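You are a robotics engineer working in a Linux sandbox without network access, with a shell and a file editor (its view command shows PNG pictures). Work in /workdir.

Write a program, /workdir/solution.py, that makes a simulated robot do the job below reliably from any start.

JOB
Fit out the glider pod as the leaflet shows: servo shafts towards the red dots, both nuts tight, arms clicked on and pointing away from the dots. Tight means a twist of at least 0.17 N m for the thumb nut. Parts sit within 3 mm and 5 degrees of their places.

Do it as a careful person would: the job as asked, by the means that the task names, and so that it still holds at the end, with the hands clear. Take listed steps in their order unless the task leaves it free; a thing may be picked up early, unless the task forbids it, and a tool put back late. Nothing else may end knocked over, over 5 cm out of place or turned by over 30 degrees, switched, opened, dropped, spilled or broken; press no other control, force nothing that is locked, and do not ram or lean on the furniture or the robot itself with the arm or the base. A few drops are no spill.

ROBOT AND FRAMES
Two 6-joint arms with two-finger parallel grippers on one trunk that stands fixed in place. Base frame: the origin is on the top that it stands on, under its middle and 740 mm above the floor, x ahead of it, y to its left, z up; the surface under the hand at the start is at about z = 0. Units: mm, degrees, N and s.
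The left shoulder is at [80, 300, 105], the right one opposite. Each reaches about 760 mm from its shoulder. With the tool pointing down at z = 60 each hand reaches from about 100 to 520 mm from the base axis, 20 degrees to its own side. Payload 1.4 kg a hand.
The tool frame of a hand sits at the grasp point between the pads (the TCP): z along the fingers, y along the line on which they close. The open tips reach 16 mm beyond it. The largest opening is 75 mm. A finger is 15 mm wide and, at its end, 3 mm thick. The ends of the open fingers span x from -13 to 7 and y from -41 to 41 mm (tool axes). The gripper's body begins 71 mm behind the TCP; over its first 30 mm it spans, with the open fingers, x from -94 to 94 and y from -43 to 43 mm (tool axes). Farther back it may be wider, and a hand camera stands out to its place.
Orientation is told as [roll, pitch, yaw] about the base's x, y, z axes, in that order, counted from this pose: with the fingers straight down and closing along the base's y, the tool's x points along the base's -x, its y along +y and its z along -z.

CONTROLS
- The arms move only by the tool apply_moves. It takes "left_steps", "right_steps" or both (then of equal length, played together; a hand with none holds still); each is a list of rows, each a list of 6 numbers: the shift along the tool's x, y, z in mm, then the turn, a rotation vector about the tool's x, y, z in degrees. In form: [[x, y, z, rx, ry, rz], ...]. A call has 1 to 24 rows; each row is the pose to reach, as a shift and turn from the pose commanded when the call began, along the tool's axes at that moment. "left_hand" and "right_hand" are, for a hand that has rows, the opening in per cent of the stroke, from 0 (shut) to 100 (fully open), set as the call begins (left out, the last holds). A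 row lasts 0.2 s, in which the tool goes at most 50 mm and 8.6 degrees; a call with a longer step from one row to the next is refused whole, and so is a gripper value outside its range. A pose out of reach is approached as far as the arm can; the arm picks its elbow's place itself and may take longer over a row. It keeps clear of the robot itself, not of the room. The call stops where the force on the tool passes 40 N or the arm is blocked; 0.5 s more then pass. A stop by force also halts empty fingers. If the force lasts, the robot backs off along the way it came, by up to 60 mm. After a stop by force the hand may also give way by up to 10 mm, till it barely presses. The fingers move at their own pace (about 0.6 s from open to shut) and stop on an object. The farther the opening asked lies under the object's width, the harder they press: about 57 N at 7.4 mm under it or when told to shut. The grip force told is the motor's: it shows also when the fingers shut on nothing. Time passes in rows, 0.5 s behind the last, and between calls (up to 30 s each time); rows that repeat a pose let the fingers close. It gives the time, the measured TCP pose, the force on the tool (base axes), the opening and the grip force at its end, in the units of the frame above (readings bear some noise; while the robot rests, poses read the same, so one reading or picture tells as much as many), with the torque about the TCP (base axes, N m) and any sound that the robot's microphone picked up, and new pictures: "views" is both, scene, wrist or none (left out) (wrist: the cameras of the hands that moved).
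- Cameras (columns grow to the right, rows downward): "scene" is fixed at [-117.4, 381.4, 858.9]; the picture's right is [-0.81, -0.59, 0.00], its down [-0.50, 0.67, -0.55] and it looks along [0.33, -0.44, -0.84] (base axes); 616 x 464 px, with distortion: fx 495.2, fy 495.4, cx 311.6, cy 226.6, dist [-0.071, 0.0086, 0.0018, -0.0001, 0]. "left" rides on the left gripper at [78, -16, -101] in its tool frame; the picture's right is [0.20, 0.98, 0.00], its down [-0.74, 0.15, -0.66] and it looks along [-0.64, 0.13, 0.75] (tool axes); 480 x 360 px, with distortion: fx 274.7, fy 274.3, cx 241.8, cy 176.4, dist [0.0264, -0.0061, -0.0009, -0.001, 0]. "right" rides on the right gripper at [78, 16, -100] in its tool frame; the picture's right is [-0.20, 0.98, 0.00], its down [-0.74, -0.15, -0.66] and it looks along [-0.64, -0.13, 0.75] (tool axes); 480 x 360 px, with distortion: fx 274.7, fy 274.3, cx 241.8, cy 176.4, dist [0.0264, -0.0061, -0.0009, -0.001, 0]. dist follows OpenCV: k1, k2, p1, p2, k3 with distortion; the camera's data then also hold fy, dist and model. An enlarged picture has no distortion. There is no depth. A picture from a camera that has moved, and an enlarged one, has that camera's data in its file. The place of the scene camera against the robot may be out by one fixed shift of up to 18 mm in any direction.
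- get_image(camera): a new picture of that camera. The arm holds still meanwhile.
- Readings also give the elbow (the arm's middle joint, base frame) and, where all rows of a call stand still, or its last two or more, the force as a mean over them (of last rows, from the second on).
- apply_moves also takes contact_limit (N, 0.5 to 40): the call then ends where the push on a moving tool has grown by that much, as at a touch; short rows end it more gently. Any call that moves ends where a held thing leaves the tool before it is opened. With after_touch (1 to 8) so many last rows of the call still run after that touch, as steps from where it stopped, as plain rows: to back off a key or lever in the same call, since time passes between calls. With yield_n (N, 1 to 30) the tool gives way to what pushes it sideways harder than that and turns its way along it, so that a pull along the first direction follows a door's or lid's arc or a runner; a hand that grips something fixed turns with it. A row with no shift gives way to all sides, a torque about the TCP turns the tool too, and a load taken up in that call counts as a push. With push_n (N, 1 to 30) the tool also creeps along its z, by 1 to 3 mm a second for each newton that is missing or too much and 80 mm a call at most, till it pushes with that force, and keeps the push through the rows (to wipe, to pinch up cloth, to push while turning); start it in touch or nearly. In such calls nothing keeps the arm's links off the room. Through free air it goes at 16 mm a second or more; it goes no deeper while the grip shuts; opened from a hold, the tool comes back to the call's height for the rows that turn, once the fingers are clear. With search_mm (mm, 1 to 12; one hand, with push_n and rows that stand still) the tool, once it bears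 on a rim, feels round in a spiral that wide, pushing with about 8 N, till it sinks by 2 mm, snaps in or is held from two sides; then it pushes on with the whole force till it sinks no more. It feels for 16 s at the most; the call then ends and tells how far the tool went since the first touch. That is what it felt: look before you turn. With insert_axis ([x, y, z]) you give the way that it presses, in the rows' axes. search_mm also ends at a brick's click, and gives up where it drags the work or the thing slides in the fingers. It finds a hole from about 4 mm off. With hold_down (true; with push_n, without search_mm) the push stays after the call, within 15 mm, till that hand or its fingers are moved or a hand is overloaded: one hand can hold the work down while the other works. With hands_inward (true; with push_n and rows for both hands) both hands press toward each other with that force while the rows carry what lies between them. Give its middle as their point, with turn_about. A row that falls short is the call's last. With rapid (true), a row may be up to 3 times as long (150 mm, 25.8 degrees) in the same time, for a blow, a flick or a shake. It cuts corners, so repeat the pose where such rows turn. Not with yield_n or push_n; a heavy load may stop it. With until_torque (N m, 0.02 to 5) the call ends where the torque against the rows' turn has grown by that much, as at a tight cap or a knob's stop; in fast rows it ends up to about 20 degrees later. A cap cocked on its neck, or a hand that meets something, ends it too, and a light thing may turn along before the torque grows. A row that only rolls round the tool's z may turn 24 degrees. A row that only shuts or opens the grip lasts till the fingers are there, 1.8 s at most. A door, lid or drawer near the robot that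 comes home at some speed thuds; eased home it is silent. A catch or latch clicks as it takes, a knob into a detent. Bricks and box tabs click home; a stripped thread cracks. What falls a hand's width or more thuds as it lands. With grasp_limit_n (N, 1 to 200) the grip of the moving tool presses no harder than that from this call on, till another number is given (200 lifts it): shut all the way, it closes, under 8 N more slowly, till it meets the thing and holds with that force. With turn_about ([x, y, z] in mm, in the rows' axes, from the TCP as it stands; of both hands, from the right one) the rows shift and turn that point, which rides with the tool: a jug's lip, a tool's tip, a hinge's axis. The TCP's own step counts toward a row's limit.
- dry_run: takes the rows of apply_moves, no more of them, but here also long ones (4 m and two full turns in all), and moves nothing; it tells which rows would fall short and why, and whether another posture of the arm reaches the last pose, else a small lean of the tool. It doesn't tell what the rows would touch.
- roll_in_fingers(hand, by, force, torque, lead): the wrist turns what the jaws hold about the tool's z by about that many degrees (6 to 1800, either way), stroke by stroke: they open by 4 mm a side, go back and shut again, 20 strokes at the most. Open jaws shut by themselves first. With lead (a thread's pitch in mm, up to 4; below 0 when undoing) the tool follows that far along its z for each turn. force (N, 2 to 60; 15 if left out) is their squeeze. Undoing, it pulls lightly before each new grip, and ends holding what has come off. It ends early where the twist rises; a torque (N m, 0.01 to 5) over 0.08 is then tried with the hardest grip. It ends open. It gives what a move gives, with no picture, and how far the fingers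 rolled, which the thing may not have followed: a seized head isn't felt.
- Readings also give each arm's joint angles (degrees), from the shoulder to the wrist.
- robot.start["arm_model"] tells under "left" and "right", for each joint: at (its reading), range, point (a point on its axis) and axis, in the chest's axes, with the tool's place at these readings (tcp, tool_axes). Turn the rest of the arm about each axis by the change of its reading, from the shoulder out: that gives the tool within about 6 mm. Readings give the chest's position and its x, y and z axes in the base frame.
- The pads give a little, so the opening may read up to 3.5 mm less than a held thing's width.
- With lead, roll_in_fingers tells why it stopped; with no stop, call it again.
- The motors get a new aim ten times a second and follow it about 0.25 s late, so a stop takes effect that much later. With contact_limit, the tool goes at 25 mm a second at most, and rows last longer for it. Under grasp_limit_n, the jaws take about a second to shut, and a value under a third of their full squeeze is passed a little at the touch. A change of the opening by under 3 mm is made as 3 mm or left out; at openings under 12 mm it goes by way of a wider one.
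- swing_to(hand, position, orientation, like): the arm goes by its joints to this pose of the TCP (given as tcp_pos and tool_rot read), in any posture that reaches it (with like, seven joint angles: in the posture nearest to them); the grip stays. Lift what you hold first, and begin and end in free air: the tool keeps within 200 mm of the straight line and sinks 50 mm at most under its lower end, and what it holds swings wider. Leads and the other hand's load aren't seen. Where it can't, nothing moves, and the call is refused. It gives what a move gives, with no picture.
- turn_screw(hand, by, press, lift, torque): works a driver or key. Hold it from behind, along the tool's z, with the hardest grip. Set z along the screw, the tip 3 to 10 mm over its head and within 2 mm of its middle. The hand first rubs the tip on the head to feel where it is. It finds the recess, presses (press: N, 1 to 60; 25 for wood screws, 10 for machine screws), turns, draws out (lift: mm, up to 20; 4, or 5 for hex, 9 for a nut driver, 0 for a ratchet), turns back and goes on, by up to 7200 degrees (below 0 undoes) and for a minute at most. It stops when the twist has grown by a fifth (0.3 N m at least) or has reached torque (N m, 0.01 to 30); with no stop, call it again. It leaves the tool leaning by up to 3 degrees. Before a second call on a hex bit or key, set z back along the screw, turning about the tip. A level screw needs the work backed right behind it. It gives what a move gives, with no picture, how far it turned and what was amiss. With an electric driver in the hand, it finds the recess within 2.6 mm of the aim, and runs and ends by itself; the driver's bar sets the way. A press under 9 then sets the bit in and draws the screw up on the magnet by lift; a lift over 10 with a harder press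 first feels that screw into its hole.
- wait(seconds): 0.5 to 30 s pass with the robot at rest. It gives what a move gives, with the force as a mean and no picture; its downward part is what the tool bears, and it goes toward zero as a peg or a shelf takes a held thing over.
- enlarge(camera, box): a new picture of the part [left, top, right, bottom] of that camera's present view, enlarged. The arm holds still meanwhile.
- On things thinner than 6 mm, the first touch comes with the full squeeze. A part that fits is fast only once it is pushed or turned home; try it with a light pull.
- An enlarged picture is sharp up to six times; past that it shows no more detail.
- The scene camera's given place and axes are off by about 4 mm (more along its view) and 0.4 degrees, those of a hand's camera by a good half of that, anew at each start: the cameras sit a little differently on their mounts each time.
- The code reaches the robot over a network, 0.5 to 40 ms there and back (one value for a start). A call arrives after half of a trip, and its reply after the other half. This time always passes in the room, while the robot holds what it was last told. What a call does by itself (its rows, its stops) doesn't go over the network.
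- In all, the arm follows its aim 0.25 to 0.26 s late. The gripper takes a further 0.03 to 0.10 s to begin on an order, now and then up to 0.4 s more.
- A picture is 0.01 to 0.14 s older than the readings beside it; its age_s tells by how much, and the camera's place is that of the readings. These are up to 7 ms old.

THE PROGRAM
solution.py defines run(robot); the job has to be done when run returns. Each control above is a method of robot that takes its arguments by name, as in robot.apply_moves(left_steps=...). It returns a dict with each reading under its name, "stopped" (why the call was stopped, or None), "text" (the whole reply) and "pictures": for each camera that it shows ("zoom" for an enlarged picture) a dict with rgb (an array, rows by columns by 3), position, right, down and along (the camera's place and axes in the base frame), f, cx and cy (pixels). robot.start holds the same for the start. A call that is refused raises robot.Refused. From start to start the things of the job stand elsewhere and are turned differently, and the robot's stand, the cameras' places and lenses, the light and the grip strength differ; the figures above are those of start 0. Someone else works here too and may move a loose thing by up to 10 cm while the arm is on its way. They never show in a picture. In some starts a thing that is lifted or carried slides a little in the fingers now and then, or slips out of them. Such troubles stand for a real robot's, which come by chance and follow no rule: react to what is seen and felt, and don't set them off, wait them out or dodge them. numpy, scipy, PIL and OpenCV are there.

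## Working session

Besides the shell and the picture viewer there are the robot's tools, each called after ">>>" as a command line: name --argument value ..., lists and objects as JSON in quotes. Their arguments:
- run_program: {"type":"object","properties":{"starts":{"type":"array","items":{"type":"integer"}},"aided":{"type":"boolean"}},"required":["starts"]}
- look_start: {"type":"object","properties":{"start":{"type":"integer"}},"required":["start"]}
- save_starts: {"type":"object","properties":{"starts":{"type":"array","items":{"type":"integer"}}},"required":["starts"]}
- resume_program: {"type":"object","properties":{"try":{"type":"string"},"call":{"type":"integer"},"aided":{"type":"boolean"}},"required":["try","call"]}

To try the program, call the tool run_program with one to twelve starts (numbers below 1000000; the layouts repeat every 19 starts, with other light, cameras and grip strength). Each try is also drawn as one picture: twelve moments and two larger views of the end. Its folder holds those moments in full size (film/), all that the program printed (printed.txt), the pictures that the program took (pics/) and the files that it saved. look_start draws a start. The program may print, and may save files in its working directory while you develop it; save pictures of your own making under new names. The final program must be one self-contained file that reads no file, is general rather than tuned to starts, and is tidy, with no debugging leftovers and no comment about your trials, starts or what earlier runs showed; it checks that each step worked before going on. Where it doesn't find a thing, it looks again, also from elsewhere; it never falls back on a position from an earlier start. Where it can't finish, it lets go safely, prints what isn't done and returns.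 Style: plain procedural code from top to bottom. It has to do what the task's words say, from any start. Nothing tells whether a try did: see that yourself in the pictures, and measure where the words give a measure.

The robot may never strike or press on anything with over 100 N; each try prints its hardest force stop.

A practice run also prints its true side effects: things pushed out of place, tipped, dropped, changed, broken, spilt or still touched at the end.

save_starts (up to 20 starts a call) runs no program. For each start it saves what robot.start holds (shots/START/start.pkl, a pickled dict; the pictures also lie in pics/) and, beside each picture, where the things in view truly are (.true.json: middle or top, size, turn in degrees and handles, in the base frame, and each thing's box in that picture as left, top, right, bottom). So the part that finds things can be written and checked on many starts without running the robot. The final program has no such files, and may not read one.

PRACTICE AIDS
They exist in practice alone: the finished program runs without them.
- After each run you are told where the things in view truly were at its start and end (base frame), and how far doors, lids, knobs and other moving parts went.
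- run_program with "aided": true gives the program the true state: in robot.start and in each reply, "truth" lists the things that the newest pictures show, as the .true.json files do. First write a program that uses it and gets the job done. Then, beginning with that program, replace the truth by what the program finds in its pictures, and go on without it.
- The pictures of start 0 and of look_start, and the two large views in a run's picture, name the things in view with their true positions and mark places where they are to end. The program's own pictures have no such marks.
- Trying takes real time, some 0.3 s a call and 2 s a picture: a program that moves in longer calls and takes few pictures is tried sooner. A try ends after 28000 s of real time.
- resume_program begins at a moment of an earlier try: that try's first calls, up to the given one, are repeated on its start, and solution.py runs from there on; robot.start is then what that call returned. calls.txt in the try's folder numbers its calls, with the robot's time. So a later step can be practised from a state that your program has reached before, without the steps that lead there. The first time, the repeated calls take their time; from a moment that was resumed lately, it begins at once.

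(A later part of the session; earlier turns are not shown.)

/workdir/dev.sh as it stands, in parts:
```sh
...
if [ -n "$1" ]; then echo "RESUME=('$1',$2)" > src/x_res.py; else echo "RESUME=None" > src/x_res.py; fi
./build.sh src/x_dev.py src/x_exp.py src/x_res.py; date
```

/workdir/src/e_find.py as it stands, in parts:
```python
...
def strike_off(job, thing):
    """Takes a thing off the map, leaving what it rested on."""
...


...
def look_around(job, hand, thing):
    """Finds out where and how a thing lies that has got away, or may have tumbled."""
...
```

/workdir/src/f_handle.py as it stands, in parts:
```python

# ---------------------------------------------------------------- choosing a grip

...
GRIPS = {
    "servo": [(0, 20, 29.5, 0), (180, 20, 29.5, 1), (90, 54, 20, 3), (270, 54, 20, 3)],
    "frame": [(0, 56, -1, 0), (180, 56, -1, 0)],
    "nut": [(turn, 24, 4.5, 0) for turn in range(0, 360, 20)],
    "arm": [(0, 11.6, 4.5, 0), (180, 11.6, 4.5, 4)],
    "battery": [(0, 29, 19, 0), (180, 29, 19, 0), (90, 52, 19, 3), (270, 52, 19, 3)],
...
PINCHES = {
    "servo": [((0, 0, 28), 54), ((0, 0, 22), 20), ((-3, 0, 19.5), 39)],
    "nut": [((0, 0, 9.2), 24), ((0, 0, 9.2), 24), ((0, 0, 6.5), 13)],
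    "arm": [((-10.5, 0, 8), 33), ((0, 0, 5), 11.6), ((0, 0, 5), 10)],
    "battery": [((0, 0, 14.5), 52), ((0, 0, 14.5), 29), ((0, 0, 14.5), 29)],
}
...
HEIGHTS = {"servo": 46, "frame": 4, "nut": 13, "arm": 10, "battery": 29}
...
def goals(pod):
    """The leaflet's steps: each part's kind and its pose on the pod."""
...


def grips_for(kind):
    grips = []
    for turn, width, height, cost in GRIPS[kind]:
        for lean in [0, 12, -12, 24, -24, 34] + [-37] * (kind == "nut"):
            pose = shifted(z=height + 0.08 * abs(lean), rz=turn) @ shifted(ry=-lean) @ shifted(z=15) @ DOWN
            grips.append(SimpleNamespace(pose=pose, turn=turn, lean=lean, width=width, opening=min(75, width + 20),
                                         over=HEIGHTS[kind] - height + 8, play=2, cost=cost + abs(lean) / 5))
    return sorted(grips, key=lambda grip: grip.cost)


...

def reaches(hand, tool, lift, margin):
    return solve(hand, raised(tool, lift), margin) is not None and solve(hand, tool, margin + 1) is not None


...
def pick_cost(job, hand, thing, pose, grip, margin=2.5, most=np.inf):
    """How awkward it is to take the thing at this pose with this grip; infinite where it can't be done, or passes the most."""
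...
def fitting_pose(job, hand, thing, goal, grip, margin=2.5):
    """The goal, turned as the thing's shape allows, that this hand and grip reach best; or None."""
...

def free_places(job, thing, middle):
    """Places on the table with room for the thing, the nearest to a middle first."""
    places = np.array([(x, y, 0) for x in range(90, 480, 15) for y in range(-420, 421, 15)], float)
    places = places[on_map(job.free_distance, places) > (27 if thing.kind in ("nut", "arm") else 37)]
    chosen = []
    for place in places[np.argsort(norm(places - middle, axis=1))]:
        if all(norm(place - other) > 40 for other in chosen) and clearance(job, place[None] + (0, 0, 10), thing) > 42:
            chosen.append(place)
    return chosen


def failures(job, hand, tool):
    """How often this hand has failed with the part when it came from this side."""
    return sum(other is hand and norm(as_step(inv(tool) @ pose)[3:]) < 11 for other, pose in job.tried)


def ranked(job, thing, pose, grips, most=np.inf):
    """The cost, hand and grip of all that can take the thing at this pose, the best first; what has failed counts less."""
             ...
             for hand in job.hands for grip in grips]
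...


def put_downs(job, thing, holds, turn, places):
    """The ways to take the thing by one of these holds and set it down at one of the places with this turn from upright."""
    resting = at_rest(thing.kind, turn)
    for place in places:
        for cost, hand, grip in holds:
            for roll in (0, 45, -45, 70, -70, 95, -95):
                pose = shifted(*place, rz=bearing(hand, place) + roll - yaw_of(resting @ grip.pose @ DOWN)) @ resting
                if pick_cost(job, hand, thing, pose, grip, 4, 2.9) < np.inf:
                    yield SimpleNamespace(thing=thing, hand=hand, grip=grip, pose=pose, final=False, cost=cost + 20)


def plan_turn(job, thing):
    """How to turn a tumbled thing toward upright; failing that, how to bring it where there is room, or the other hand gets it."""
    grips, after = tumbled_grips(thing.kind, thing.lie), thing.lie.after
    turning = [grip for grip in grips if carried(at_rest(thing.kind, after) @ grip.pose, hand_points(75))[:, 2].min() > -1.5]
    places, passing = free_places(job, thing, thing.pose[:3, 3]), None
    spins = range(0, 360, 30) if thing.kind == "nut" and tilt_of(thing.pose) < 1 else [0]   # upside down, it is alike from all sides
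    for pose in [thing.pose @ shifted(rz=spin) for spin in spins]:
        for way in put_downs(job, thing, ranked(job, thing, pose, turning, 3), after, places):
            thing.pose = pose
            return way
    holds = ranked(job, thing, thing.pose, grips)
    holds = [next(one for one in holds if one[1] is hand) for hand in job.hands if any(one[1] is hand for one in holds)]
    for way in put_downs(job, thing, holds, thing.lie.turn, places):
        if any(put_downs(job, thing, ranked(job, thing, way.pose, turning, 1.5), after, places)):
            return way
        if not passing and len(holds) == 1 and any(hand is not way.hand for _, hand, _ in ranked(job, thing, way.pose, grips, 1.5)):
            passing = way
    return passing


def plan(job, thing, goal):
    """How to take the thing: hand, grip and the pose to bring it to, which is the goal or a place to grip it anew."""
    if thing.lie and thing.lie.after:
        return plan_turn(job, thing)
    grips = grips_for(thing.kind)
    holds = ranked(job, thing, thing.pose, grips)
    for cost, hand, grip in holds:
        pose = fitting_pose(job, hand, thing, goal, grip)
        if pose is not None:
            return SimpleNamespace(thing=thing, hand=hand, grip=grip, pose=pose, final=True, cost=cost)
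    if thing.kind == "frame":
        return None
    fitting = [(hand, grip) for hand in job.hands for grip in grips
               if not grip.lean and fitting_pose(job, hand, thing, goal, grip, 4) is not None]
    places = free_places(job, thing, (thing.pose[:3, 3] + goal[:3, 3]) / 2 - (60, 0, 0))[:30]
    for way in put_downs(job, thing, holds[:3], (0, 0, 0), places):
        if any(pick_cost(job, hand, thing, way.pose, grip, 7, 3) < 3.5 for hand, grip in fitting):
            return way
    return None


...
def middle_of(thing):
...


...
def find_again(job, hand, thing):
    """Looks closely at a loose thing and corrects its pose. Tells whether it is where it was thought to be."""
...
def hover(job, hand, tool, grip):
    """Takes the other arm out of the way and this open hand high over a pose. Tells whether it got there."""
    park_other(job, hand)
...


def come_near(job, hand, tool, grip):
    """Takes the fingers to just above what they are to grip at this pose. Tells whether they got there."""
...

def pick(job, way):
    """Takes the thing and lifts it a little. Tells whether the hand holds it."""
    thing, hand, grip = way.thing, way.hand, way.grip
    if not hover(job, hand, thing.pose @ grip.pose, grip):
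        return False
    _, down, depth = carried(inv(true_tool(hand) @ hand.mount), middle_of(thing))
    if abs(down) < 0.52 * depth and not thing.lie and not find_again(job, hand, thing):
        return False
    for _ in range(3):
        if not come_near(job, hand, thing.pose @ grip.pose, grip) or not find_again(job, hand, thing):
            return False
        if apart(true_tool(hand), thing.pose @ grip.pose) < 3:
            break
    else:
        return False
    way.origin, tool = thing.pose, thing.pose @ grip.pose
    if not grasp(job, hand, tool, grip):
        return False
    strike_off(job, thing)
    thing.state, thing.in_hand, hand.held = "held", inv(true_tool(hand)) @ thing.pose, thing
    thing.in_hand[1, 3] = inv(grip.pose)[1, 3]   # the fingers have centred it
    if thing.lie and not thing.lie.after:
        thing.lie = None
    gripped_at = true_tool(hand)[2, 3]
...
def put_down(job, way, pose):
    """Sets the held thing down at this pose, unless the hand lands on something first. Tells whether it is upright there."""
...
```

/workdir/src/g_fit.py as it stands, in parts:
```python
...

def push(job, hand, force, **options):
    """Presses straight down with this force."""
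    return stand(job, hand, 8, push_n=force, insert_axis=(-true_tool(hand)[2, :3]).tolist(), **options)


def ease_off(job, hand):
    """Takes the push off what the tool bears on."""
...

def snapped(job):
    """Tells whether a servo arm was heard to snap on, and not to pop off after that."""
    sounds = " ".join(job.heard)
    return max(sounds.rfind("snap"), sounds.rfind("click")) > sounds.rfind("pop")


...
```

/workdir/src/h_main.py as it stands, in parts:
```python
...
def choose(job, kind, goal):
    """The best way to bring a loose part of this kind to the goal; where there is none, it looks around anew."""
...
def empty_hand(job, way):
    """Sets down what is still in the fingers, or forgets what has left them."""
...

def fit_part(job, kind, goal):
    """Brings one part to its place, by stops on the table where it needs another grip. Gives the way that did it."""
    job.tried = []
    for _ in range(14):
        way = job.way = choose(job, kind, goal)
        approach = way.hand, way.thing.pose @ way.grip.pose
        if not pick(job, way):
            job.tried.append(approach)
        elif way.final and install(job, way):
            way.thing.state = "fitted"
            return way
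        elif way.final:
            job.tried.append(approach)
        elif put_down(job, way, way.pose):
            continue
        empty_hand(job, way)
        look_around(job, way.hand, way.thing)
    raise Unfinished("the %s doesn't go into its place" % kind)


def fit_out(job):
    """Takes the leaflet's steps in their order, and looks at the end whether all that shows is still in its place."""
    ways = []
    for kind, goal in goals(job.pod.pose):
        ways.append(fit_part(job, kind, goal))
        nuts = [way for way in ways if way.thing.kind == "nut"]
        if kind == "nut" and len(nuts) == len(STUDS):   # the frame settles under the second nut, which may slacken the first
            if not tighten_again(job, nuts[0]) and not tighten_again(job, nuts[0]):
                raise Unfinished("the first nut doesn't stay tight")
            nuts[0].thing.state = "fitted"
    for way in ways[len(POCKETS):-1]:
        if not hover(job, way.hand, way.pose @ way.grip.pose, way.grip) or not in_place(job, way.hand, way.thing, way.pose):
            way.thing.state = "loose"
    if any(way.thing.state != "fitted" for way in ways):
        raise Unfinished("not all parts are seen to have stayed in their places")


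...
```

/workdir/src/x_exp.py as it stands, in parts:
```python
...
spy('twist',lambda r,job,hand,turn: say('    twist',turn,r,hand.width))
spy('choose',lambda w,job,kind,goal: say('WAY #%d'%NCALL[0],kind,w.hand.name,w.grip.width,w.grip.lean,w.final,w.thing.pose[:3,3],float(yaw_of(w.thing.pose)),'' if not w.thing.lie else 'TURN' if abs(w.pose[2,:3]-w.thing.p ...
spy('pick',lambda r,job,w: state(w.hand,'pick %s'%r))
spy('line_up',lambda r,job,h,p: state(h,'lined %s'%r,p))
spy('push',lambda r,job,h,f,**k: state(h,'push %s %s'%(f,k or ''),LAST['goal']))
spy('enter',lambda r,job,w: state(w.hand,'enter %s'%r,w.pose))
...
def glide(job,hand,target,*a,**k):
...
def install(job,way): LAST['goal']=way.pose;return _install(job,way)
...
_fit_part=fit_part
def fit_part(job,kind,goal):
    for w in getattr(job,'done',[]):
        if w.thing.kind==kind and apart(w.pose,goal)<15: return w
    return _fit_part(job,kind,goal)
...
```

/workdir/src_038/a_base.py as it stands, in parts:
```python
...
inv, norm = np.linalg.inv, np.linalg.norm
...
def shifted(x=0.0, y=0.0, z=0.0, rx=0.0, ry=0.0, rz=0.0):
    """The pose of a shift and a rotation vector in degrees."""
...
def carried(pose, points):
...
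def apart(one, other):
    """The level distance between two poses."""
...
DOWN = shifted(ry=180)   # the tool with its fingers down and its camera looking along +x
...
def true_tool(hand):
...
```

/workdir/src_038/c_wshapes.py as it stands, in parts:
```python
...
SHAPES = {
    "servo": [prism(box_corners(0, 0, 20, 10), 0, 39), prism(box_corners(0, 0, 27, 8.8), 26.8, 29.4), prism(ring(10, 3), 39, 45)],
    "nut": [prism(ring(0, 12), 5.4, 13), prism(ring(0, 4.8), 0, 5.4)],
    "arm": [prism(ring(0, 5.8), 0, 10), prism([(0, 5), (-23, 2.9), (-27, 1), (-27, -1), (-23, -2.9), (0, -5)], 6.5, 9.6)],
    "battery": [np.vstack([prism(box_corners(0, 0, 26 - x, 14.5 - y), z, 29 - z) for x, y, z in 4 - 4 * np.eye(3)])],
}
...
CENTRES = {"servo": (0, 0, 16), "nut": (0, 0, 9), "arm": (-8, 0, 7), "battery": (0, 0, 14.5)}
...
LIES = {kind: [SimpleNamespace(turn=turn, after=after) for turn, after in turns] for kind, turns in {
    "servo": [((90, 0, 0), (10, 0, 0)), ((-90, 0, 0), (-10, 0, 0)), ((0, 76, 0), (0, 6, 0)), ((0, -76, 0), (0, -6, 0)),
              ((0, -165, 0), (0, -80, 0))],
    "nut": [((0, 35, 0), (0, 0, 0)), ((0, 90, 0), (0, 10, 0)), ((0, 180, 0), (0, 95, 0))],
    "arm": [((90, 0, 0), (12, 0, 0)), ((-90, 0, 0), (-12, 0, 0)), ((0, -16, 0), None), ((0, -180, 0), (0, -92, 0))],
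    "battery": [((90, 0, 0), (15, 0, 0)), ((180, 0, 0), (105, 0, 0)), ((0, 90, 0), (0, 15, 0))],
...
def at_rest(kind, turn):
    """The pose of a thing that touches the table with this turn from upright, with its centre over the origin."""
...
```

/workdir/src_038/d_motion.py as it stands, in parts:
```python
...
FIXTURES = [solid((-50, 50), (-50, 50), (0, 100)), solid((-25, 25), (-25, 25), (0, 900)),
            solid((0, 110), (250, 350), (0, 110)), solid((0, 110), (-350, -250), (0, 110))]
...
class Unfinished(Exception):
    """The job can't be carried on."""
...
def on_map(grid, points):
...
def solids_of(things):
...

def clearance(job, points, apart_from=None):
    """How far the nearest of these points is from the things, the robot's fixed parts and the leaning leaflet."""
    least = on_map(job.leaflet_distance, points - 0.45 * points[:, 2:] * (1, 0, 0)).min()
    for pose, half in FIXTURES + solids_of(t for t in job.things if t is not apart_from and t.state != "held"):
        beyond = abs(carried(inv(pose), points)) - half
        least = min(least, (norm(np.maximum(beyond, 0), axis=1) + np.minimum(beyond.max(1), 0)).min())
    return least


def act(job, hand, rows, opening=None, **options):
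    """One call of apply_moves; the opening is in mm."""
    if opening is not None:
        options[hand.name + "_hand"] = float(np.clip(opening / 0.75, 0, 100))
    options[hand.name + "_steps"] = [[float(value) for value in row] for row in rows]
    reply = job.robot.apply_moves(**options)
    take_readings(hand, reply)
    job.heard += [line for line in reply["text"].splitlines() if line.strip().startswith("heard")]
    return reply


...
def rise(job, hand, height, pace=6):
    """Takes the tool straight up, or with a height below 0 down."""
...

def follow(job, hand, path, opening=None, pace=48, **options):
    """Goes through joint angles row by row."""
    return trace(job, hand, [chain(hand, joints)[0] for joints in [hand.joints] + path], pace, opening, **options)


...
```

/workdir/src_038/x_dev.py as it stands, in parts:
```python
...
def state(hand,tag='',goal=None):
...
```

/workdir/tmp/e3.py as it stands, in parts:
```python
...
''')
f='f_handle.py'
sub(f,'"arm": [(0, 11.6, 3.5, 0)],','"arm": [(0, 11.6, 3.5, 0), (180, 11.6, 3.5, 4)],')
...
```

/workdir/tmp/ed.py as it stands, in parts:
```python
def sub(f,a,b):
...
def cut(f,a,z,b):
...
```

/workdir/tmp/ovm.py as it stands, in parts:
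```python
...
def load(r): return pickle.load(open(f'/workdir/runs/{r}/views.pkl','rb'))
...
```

View /workdir/tmp/a.png

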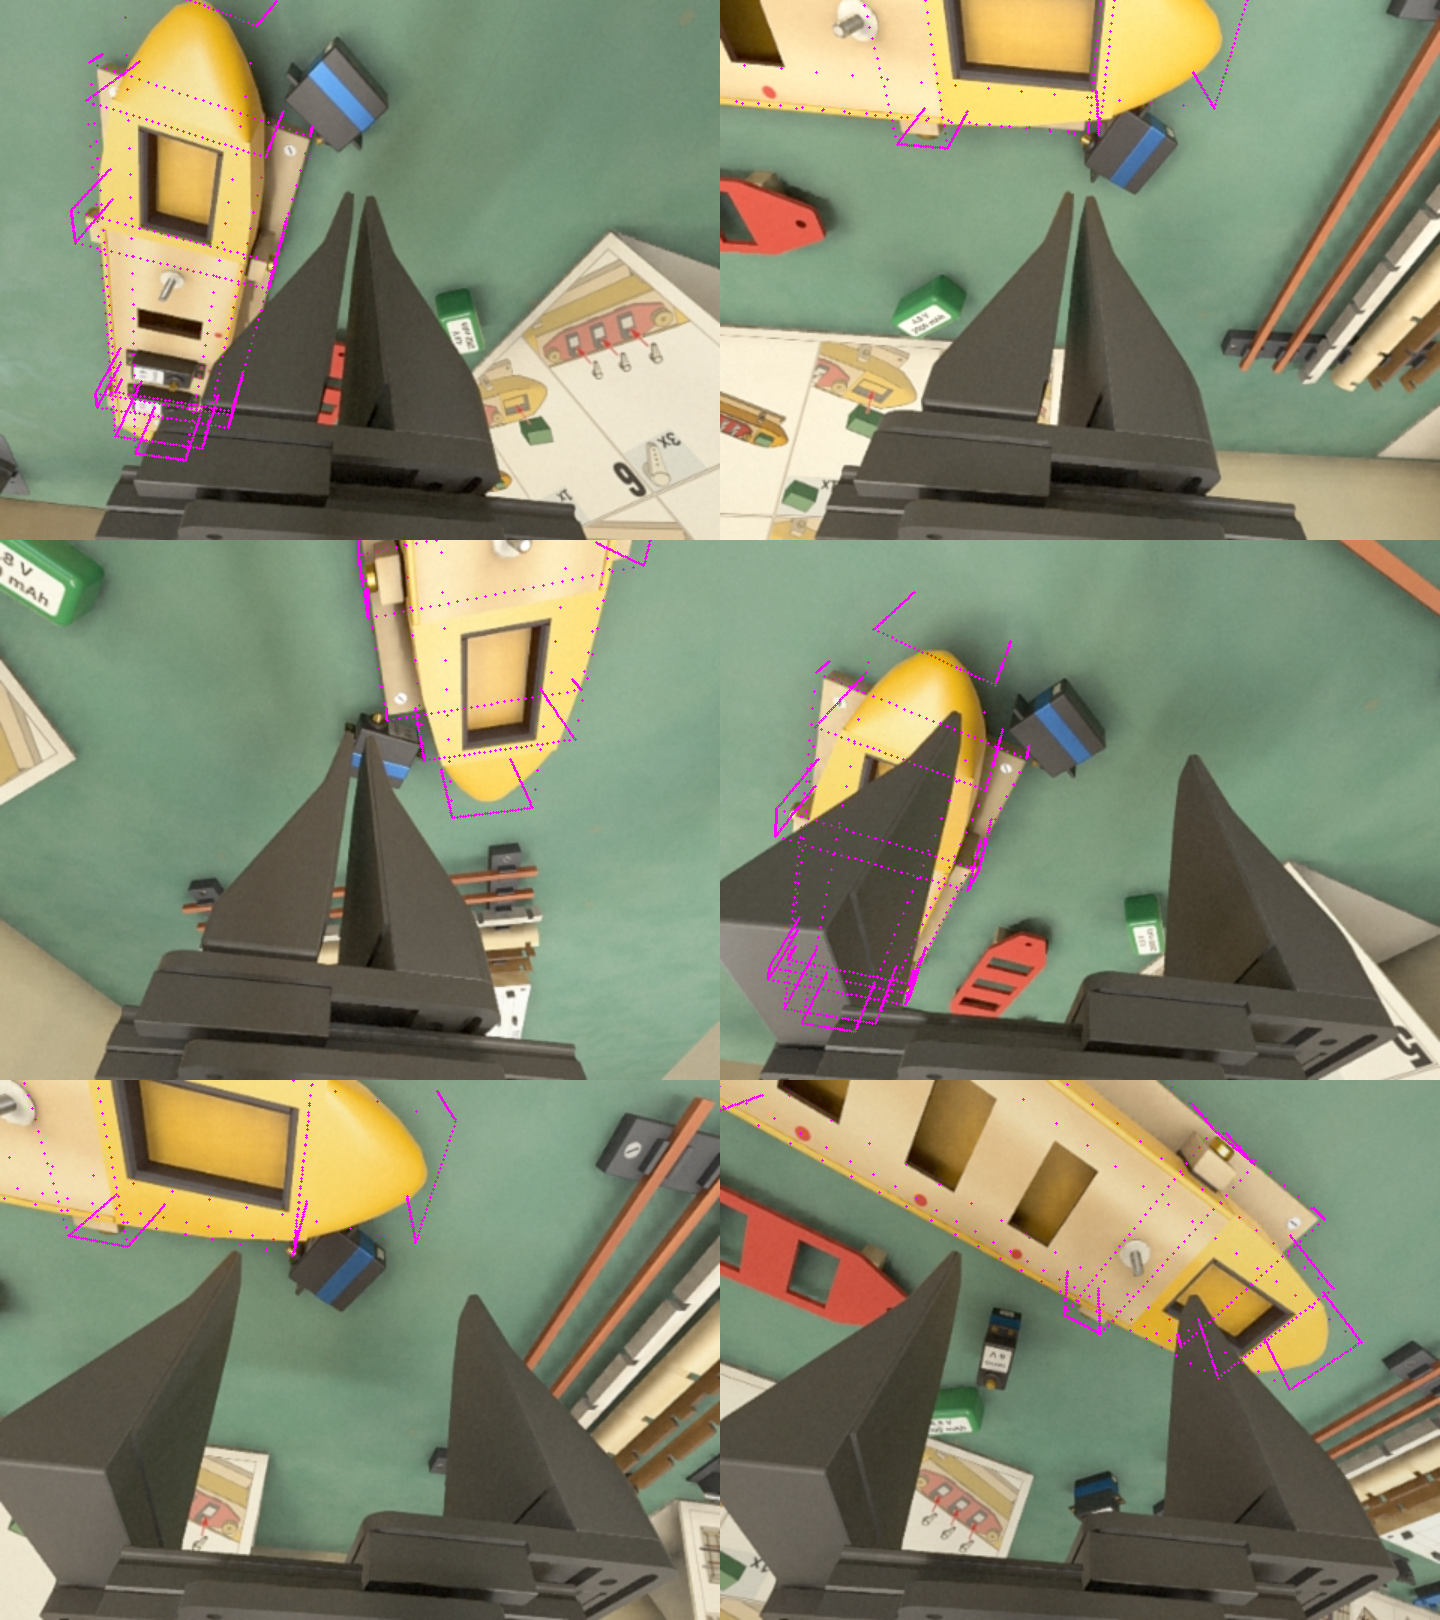

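```bash
cd /workdir/tmp && python - <<'E'
from ed import *
cut('d_motion.py','def clearance(job','def act(','''def clearances(job, points, apart_from=None):
    """How far each of these points is from the things, the robot's fixed parts and the leaning leaflet."""
    least = on_map(job.leaflet_distance, points - 0.45 * points[:, 2:] * (1, 0, 0))
    for pose, half in FIXTURES + solids_of(t for t in job.things if t is not apart_from and t.state != "held"):
        beyond = abs(carried(inv(pose), points)) - half
        least = np.minimum(least, norm(np.maximum(beyond, 0), axis=1) + np.minimum(beyond.max(1), 0))
    return least


def clearance(job, points, apart_from=None):
    return clearances(job, points, apart_from).min()


''')
cut('f_handle.py','def grips_for(kind):','def reaches(','''def grips_for(kind, spare):
    """The grips on an upright thing, with the fingers opened so many mm wider than it."""
    grips = []
    for turn, width, height, cost in GRIPS[kind]:
        for lean in [0, 12, -12, 24, -24, 34] + [-37] * (kind == "nut"):
            pose = shifted(z=height + 0.08 * abs(lean), rz=turn) @ shifted(ry=-lean) @ shifted(z=15) @ DOWN
            grips.append(SimpleNamespace(pose=pose, lean=lean, width=width, opening=min(75, width + spare),
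                                         over=HEIGHTS[kind] - height + 8, play=2, cost=cost + abs(lean) / 5))
    return sorted(grips, key=lambda grip: grip.cost)


def tumbled_grips(kind, lie, spare):
    """The grips that close along a level axis of a tumbled thing, with the pads' lowest corner under it."""
    pose, grips = at_rest(kind, lie.turn), []
    top = carried(pose, np.vstack(SHAPES[kind]))[:, 2].max()
    for axis, (point, width) in zip(pose[:3, :3].T, PINCHES[kind]):
        x, y, z = carried(pose, point)
        tips, heading = max(0.8, z - 7), np.degrees(np.arctan2(axis[1], axis[0]))
        for turn in (heading - 90, heading + 90) if abs(axis[2]) < 0.1 else ():
            for lean in (0, 15, -15, 25, -25, 34, -34, 42, 50):
                tool = shifted(x, y, tips, rz=turn) @ shifted(ry=-lean) @ DOWN @ shifted(-np.clip(lean / 6, -4.4, 4.4), 0, -15)
                grips.append(SimpleNamespace(pose=inv(pose) @ tool, lean=lean, width=width, opening=min(75, width + spare),
                                             over=top - tips + 8, play=7, cost=abs(lean) / 10 + width / 20))
    return grips


def touches(thing):
    """The ways to set the shut fingers' tips on top of a thing."""
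    x, y, _ = carried(thing.pose, CENTRES[thing.kind])
    top = carried(thing.pose, np.vstack(SHAPES[thing.kind]))[:, 2].max()
    return [SimpleNamespace(pose=inv(thing.pose) @ shifted(x, y, top, rz=turn) @ shifted(ry=-lean) @ shifted(z=15) @ DOWN,
                            lean=lean, width=0, opening=4, over=15, cost=abs(lean) / 10)
            for turn in range(0, 360, 30) for lean in (0, 20, -20, -38)]


''')
cut('f_handle.py','def free_places(','def failures(','''def free_places(job, thing, middle):
    """Places on the table with room for the thing; those near a middle and with room to spare come first."""
    places = np.array([(x, y, 0) for x in range(90, 480, 15) for y in range(-420, 421, 15)], float)
    room = np.minimum(on_map(job.free_distance, places) - (27 if thing.kind in ("nut", "arm") else 37),
                      clearances(job, places + (0, 0, 10), thing) - 42)
    chosen = []
    for k in np.argsort(norm(places - middle, axis=1) - 1.5 * np.minimum(room, 25)):
        if room[k] > 0 and all(norm(places[k] - other) > 40 for other in chosen):
            chosen.append(places[k])
    return chosen


''')
sub('f_handle.py','pose=pose, final=False, cost=cost + 20)','pose=pose, aim="stop", cost=cost + 20)')
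sub('f_handle.py','def plan_turn(job, thing):','def plan_turn(job, thing, spare):')
sub('f_handle.py','tumbled_grips(thing.kind, thing.lie), thing.lie.after','tumbled_grips(thing.kind, thing.lie, spare), thing.lie.after')
cut('f_handle.py','def plan(job, thing, goal):','# -------','''def plan_carry(job, thing, goal, spare):
    """How to bring an upright thing to the goal; failing that, to where it can be gripped for that, or at least more easily."""
    grips = grips_for(thing.kind, spare)
    holds = ranked(job, thing, thing.pose, grips)
    for cost, hand, grip in holds:
        pose = fitting_pose(job, hand, thing, goal, grip)
        if pose is not None:
            return SimpleNamespace(thing=thing, hand=hand, grip=grip, pose=pose, aim="fit", cost=cost)
    if thing.kind == "frame":
        return None
    plain, passing = [grip for grip in grips if not grip.lean], None
    fitting = [(hand, grip) for hand in job.hands for grip in plain if fitting_pose(job, hand, thing, goal, grip, 4) is not None]
    places = free_places(job, thing, (thing.pose[:3, 3] + goal[:3, 3]) / 2 - (60, 0, 0))
    for way in put_downs(job, thing, holds[:3], (0, 0, 0), places):
        if any(pick_cost(job, hand, thing, way.pose, grip, 7, 3) < 3.5 for hand, grip in fitting):
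            return way
        if not passing and holds[0][0] > 3 and any(pick_cost(job, way.hand, thing, way.pose, grip, 7, 1) < 2 for grip in plain):
            passing = way
    return passing


def plan_drag(job, thing):
    """How to draw a thing that the fingers can't get round over the table, into the open."""
    centre, corners = carried(thing.pose, CENTRES[thing.kind]) * (1, 1, 0), carried(thing.pose, np.vstack(SHAPES[thing.kind]))
    holds, least = ranked(job, thing, thing.pose, touches(thing)), min(3, clearance(job, corners, thing) - 1)
    for place in free_places(job, thing, centre):
        shifts = np.linspace(0, place - centre, 8)[1:]
        open_way = clearance(job, np.vstack([corners + shift for shift in shifts]), thing) > least
        if 25 < norm(place - centre) < 130 and open_way and not on_map(job.heights, centre + shifts[3:]).any():
            for cost, hand, grip in holds[:6]:
                if all(pick_cost(job, hand, thing, shifted(*shift) @ thing.pose, grip) < np.inf for shift in shifts[::3]):
                    return SimpleNamespace(thing=thing, hand=hand, grip=grip, pose=shifted(*place - centre) @ thing.pose,
                                           aim="drag", cost=cost + 60)
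    return None


def plan(job, thing, goal):
    """How to go on with the thing: hand, grip, the pose to bring it to, and whether that is to fit, stop or drag it there."""
    for spare, cost in ((19, 0), (9, 10)):
        way = plan_turn(job, thing, spare) if thing.lie and thing.lie.after else plan_carry(job, thing, goal, spare)
        if way:
            way.cost += cost
            return way
    on_table = thing.lie or thing.kind in LIES and thing.pose[2, 3] < 6
    return plan_drag(job, thing) if on_table and thing.state == "loose" else None


''')
cut('f_handle.py','def pick(job, way):','''    way.origin, tool = ''','''def approach(job, way):
    """Brings the fingers close over the thing, by sight. Tells whether it is there."""
    thing, hand, grip = way.thing, way.hand, way.grip
    if not hover(job, hand, thing.pose @ grip.pose, grip):
        return False
    _, down, depth = carried(inv(true_tool(hand) @ hand.mount), middle_of(thing))
    if abs(down) < 0.52 * depth and not thing.lie and not find_again(job, hand, thing):
        return False
    for _ in range(3):
        if not come_near(job, hand, thing.pose @ grip.pose, grip) or not find_again(job, hand, thing):
            return False
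        if apart(true_tool(hand), thing.pose @ grip.pose) < 3:
            return True
    return False


def drag(job, way):
    """Presses lightly on the thing and draws it over the table."""
    thing, hand = way.thing, way.hand
    if approach(job, way):
        strike_off(job, thing)
        glide(job, hand, thing.pose @ way.grip.pose, 3)
        push(job, hand, 4)
        tool, thing.pose = true_tool(hand), way.pose
        end = shifted(*(way.pose @ way.grip.pose - tool)[:2, 3]) @ tool
        glide(job, hand, end, 6, push_n=4, insert_axis=(-tool[2, :3]).tolist())
        ease_off(job, hand)
        rise(job, hand, way.grip.over)


def pick(job, way):
    """Takes the thing and lifts it a little. Tells whether the hand holds it."""
    thing, hand, grip = way.thing, way.hand, way.grip
    if not approach(job, way):
        return False
''')
# push and ease_off belong to the motions
s=open('/workdir/src/g_fit.py').read();i=s.index('def push(job');j=s.index('def snapped(');blk=s[i:j];open('/workdir/src/g_fit.py','w').write(s[:i]+s[j:])
sub('d_motion.py','def follow(job',blk+'def follow(job')
cut('h_main.py','def fit_part(','def fit_out','''def fit_part(job, kind, goal):
    """Brings one part to its place, by stops on the table where it needs another grip. Gives the way that did it."""
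    job.tried = []
    for _ in range(16):
        way = job.way = choose(job, kind, goal)
        attempt = way.hand, way.thing.pose @ way.grip.pose
        if way.aim == "drag":
            drag(job, way)
        elif not pick(job, way):
            job.tried.append(attempt)
        elif way.aim == "fit":
            if install(job, way):
                way.thing.state = "fitted"
                return way
            job.tried.append(attempt)
        elif put_down(job, way, way.pose):
            continue
        empty_hand(job, way)
        look_around(job, way.hand, way.thing)
    raise Unfinished("the %s doesn't go into its place" % kind)


''')
sub('x_exp.py',"w.grip.lean,w.final,","w.grip.lean,{'fit':True,'stop':False,'drag':'drag'}[w.aim],'o%d'%w.grip.opening,")
sub('x_exp.py',"state(h,'push %s %s'%(f,k or ''),LAST['goal'])","state(h,'push %s %s'%(f,k or ''),LAST.get('goal',np.eye(4)))")
E
echo "spy('drag',lambda r,job,w: state(w.hand,'dragged to %s'%w.pose[:3,3].round()))" >> ../src/x_exp.py
export OMP_NUM_THREADS=1; cat > t7.py <<'E'
from lib0 import *
import lib0,time
lib0.allowed=lambda job,hand,tool,grip: grip.lean<=-37 or norm(tool[:2,3]-(60,-300))>130
for ck,kind,k in (('040_start207/ck_549','nut',5),('040_start237/ck_279','servo',2)):
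    job,_=pickle.load(open(f'/workdir/runs/{ck}.pkl','rb'));job.tried=[]
    t=[t for t in job.things if t.kind==kind and t.state!='fitted'][0]
    for f in (lambda: plan(job,t,goals(job.pod.pose)[k][1]),lambda: plan_drag(job,t)):
        t0=time.time();w=f();print(w and (w.aim,w.hand.name,w.grip.width,w.grip.opening,w.grip.lean,w.cost,t.pose[:3,3],w.pose[:3,3]),time.time()-t0)
E
python t7.py
```

```text
('stop', 'right', 24, 43, -37, np.float64(27.9900000333786), array([ 137.46, -360.01,   -2.  ]), array([ 195., -360.,    0.])) 4.299239873886108
('drag', 'right', 0, 4, -38, np.float64(66.3), array([ 137.46, -360.01,   -2.  ]), array([ 195., -375.,   -2.])) 0.33307456970214844
('stop', 'left', 54, 63, -25, np.float64(42.25908426132391), array([358.8 , 314.65,  10.  ]), array([416.31, 288.68,  10.  ])) 0.9924085140228271
('drag', 'left', 0, 4, 0, np.float64(60.0), array([358.8 , 314.65,  10.  ]), array([382.76, 343.99,  10.  ])) 0.33666062355041504
```

```bash
cd /workdir && ls && cat dev.sh build.sh && wc -l src/*.py
```

```text
__pycache__
build.sh
dev.sh
pics
runs
shots
solution.py
src
src_020
src_022
src_025
src_032
src_034
src_038
start0
tmp
#!/bin/bash
# dev.sh [RUN CALL]: builds the logging version, optionally resuming from a checkpoint
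cd /workdir
if [ -n "$1" ]; then echo "RESUME=('$1',$2)" > src/x_res.py; else echo "RESUME=None" > src/x_res.py; fi
./build.sh src/x_dev.py src/x_exp.py src/x_res.py; date
#!/bin/bash
# build.sh [extra dev files]: concatenates the sources into solution.py
cd /workdir
cat src/[a-h]_*.py "$@" > solution.py && python -m py_compile solution.py && wc -l solution.py
   176 src/a_base.py
   134 src/b_edges.py
   209 src/c_vision.py
   146 src/c_wshapes.py
   243 src/d_motion.py
   295 src/e_find.py
   403 src/f_handle.py
   170 src/g_fit.py
   102 src/h_main.py
    44 src/x_dev.py
    35 src/x_drop.py
    32 src/x_drop2.py
    39 src/x_drop3.py
    20 src/x_dry.py
    71 src/x_exp.py
    30 src/x_pos.py
     1 src/x_res.py
    13 src/x_sw.py
    20 src/x_t1.py
  2183 total
```

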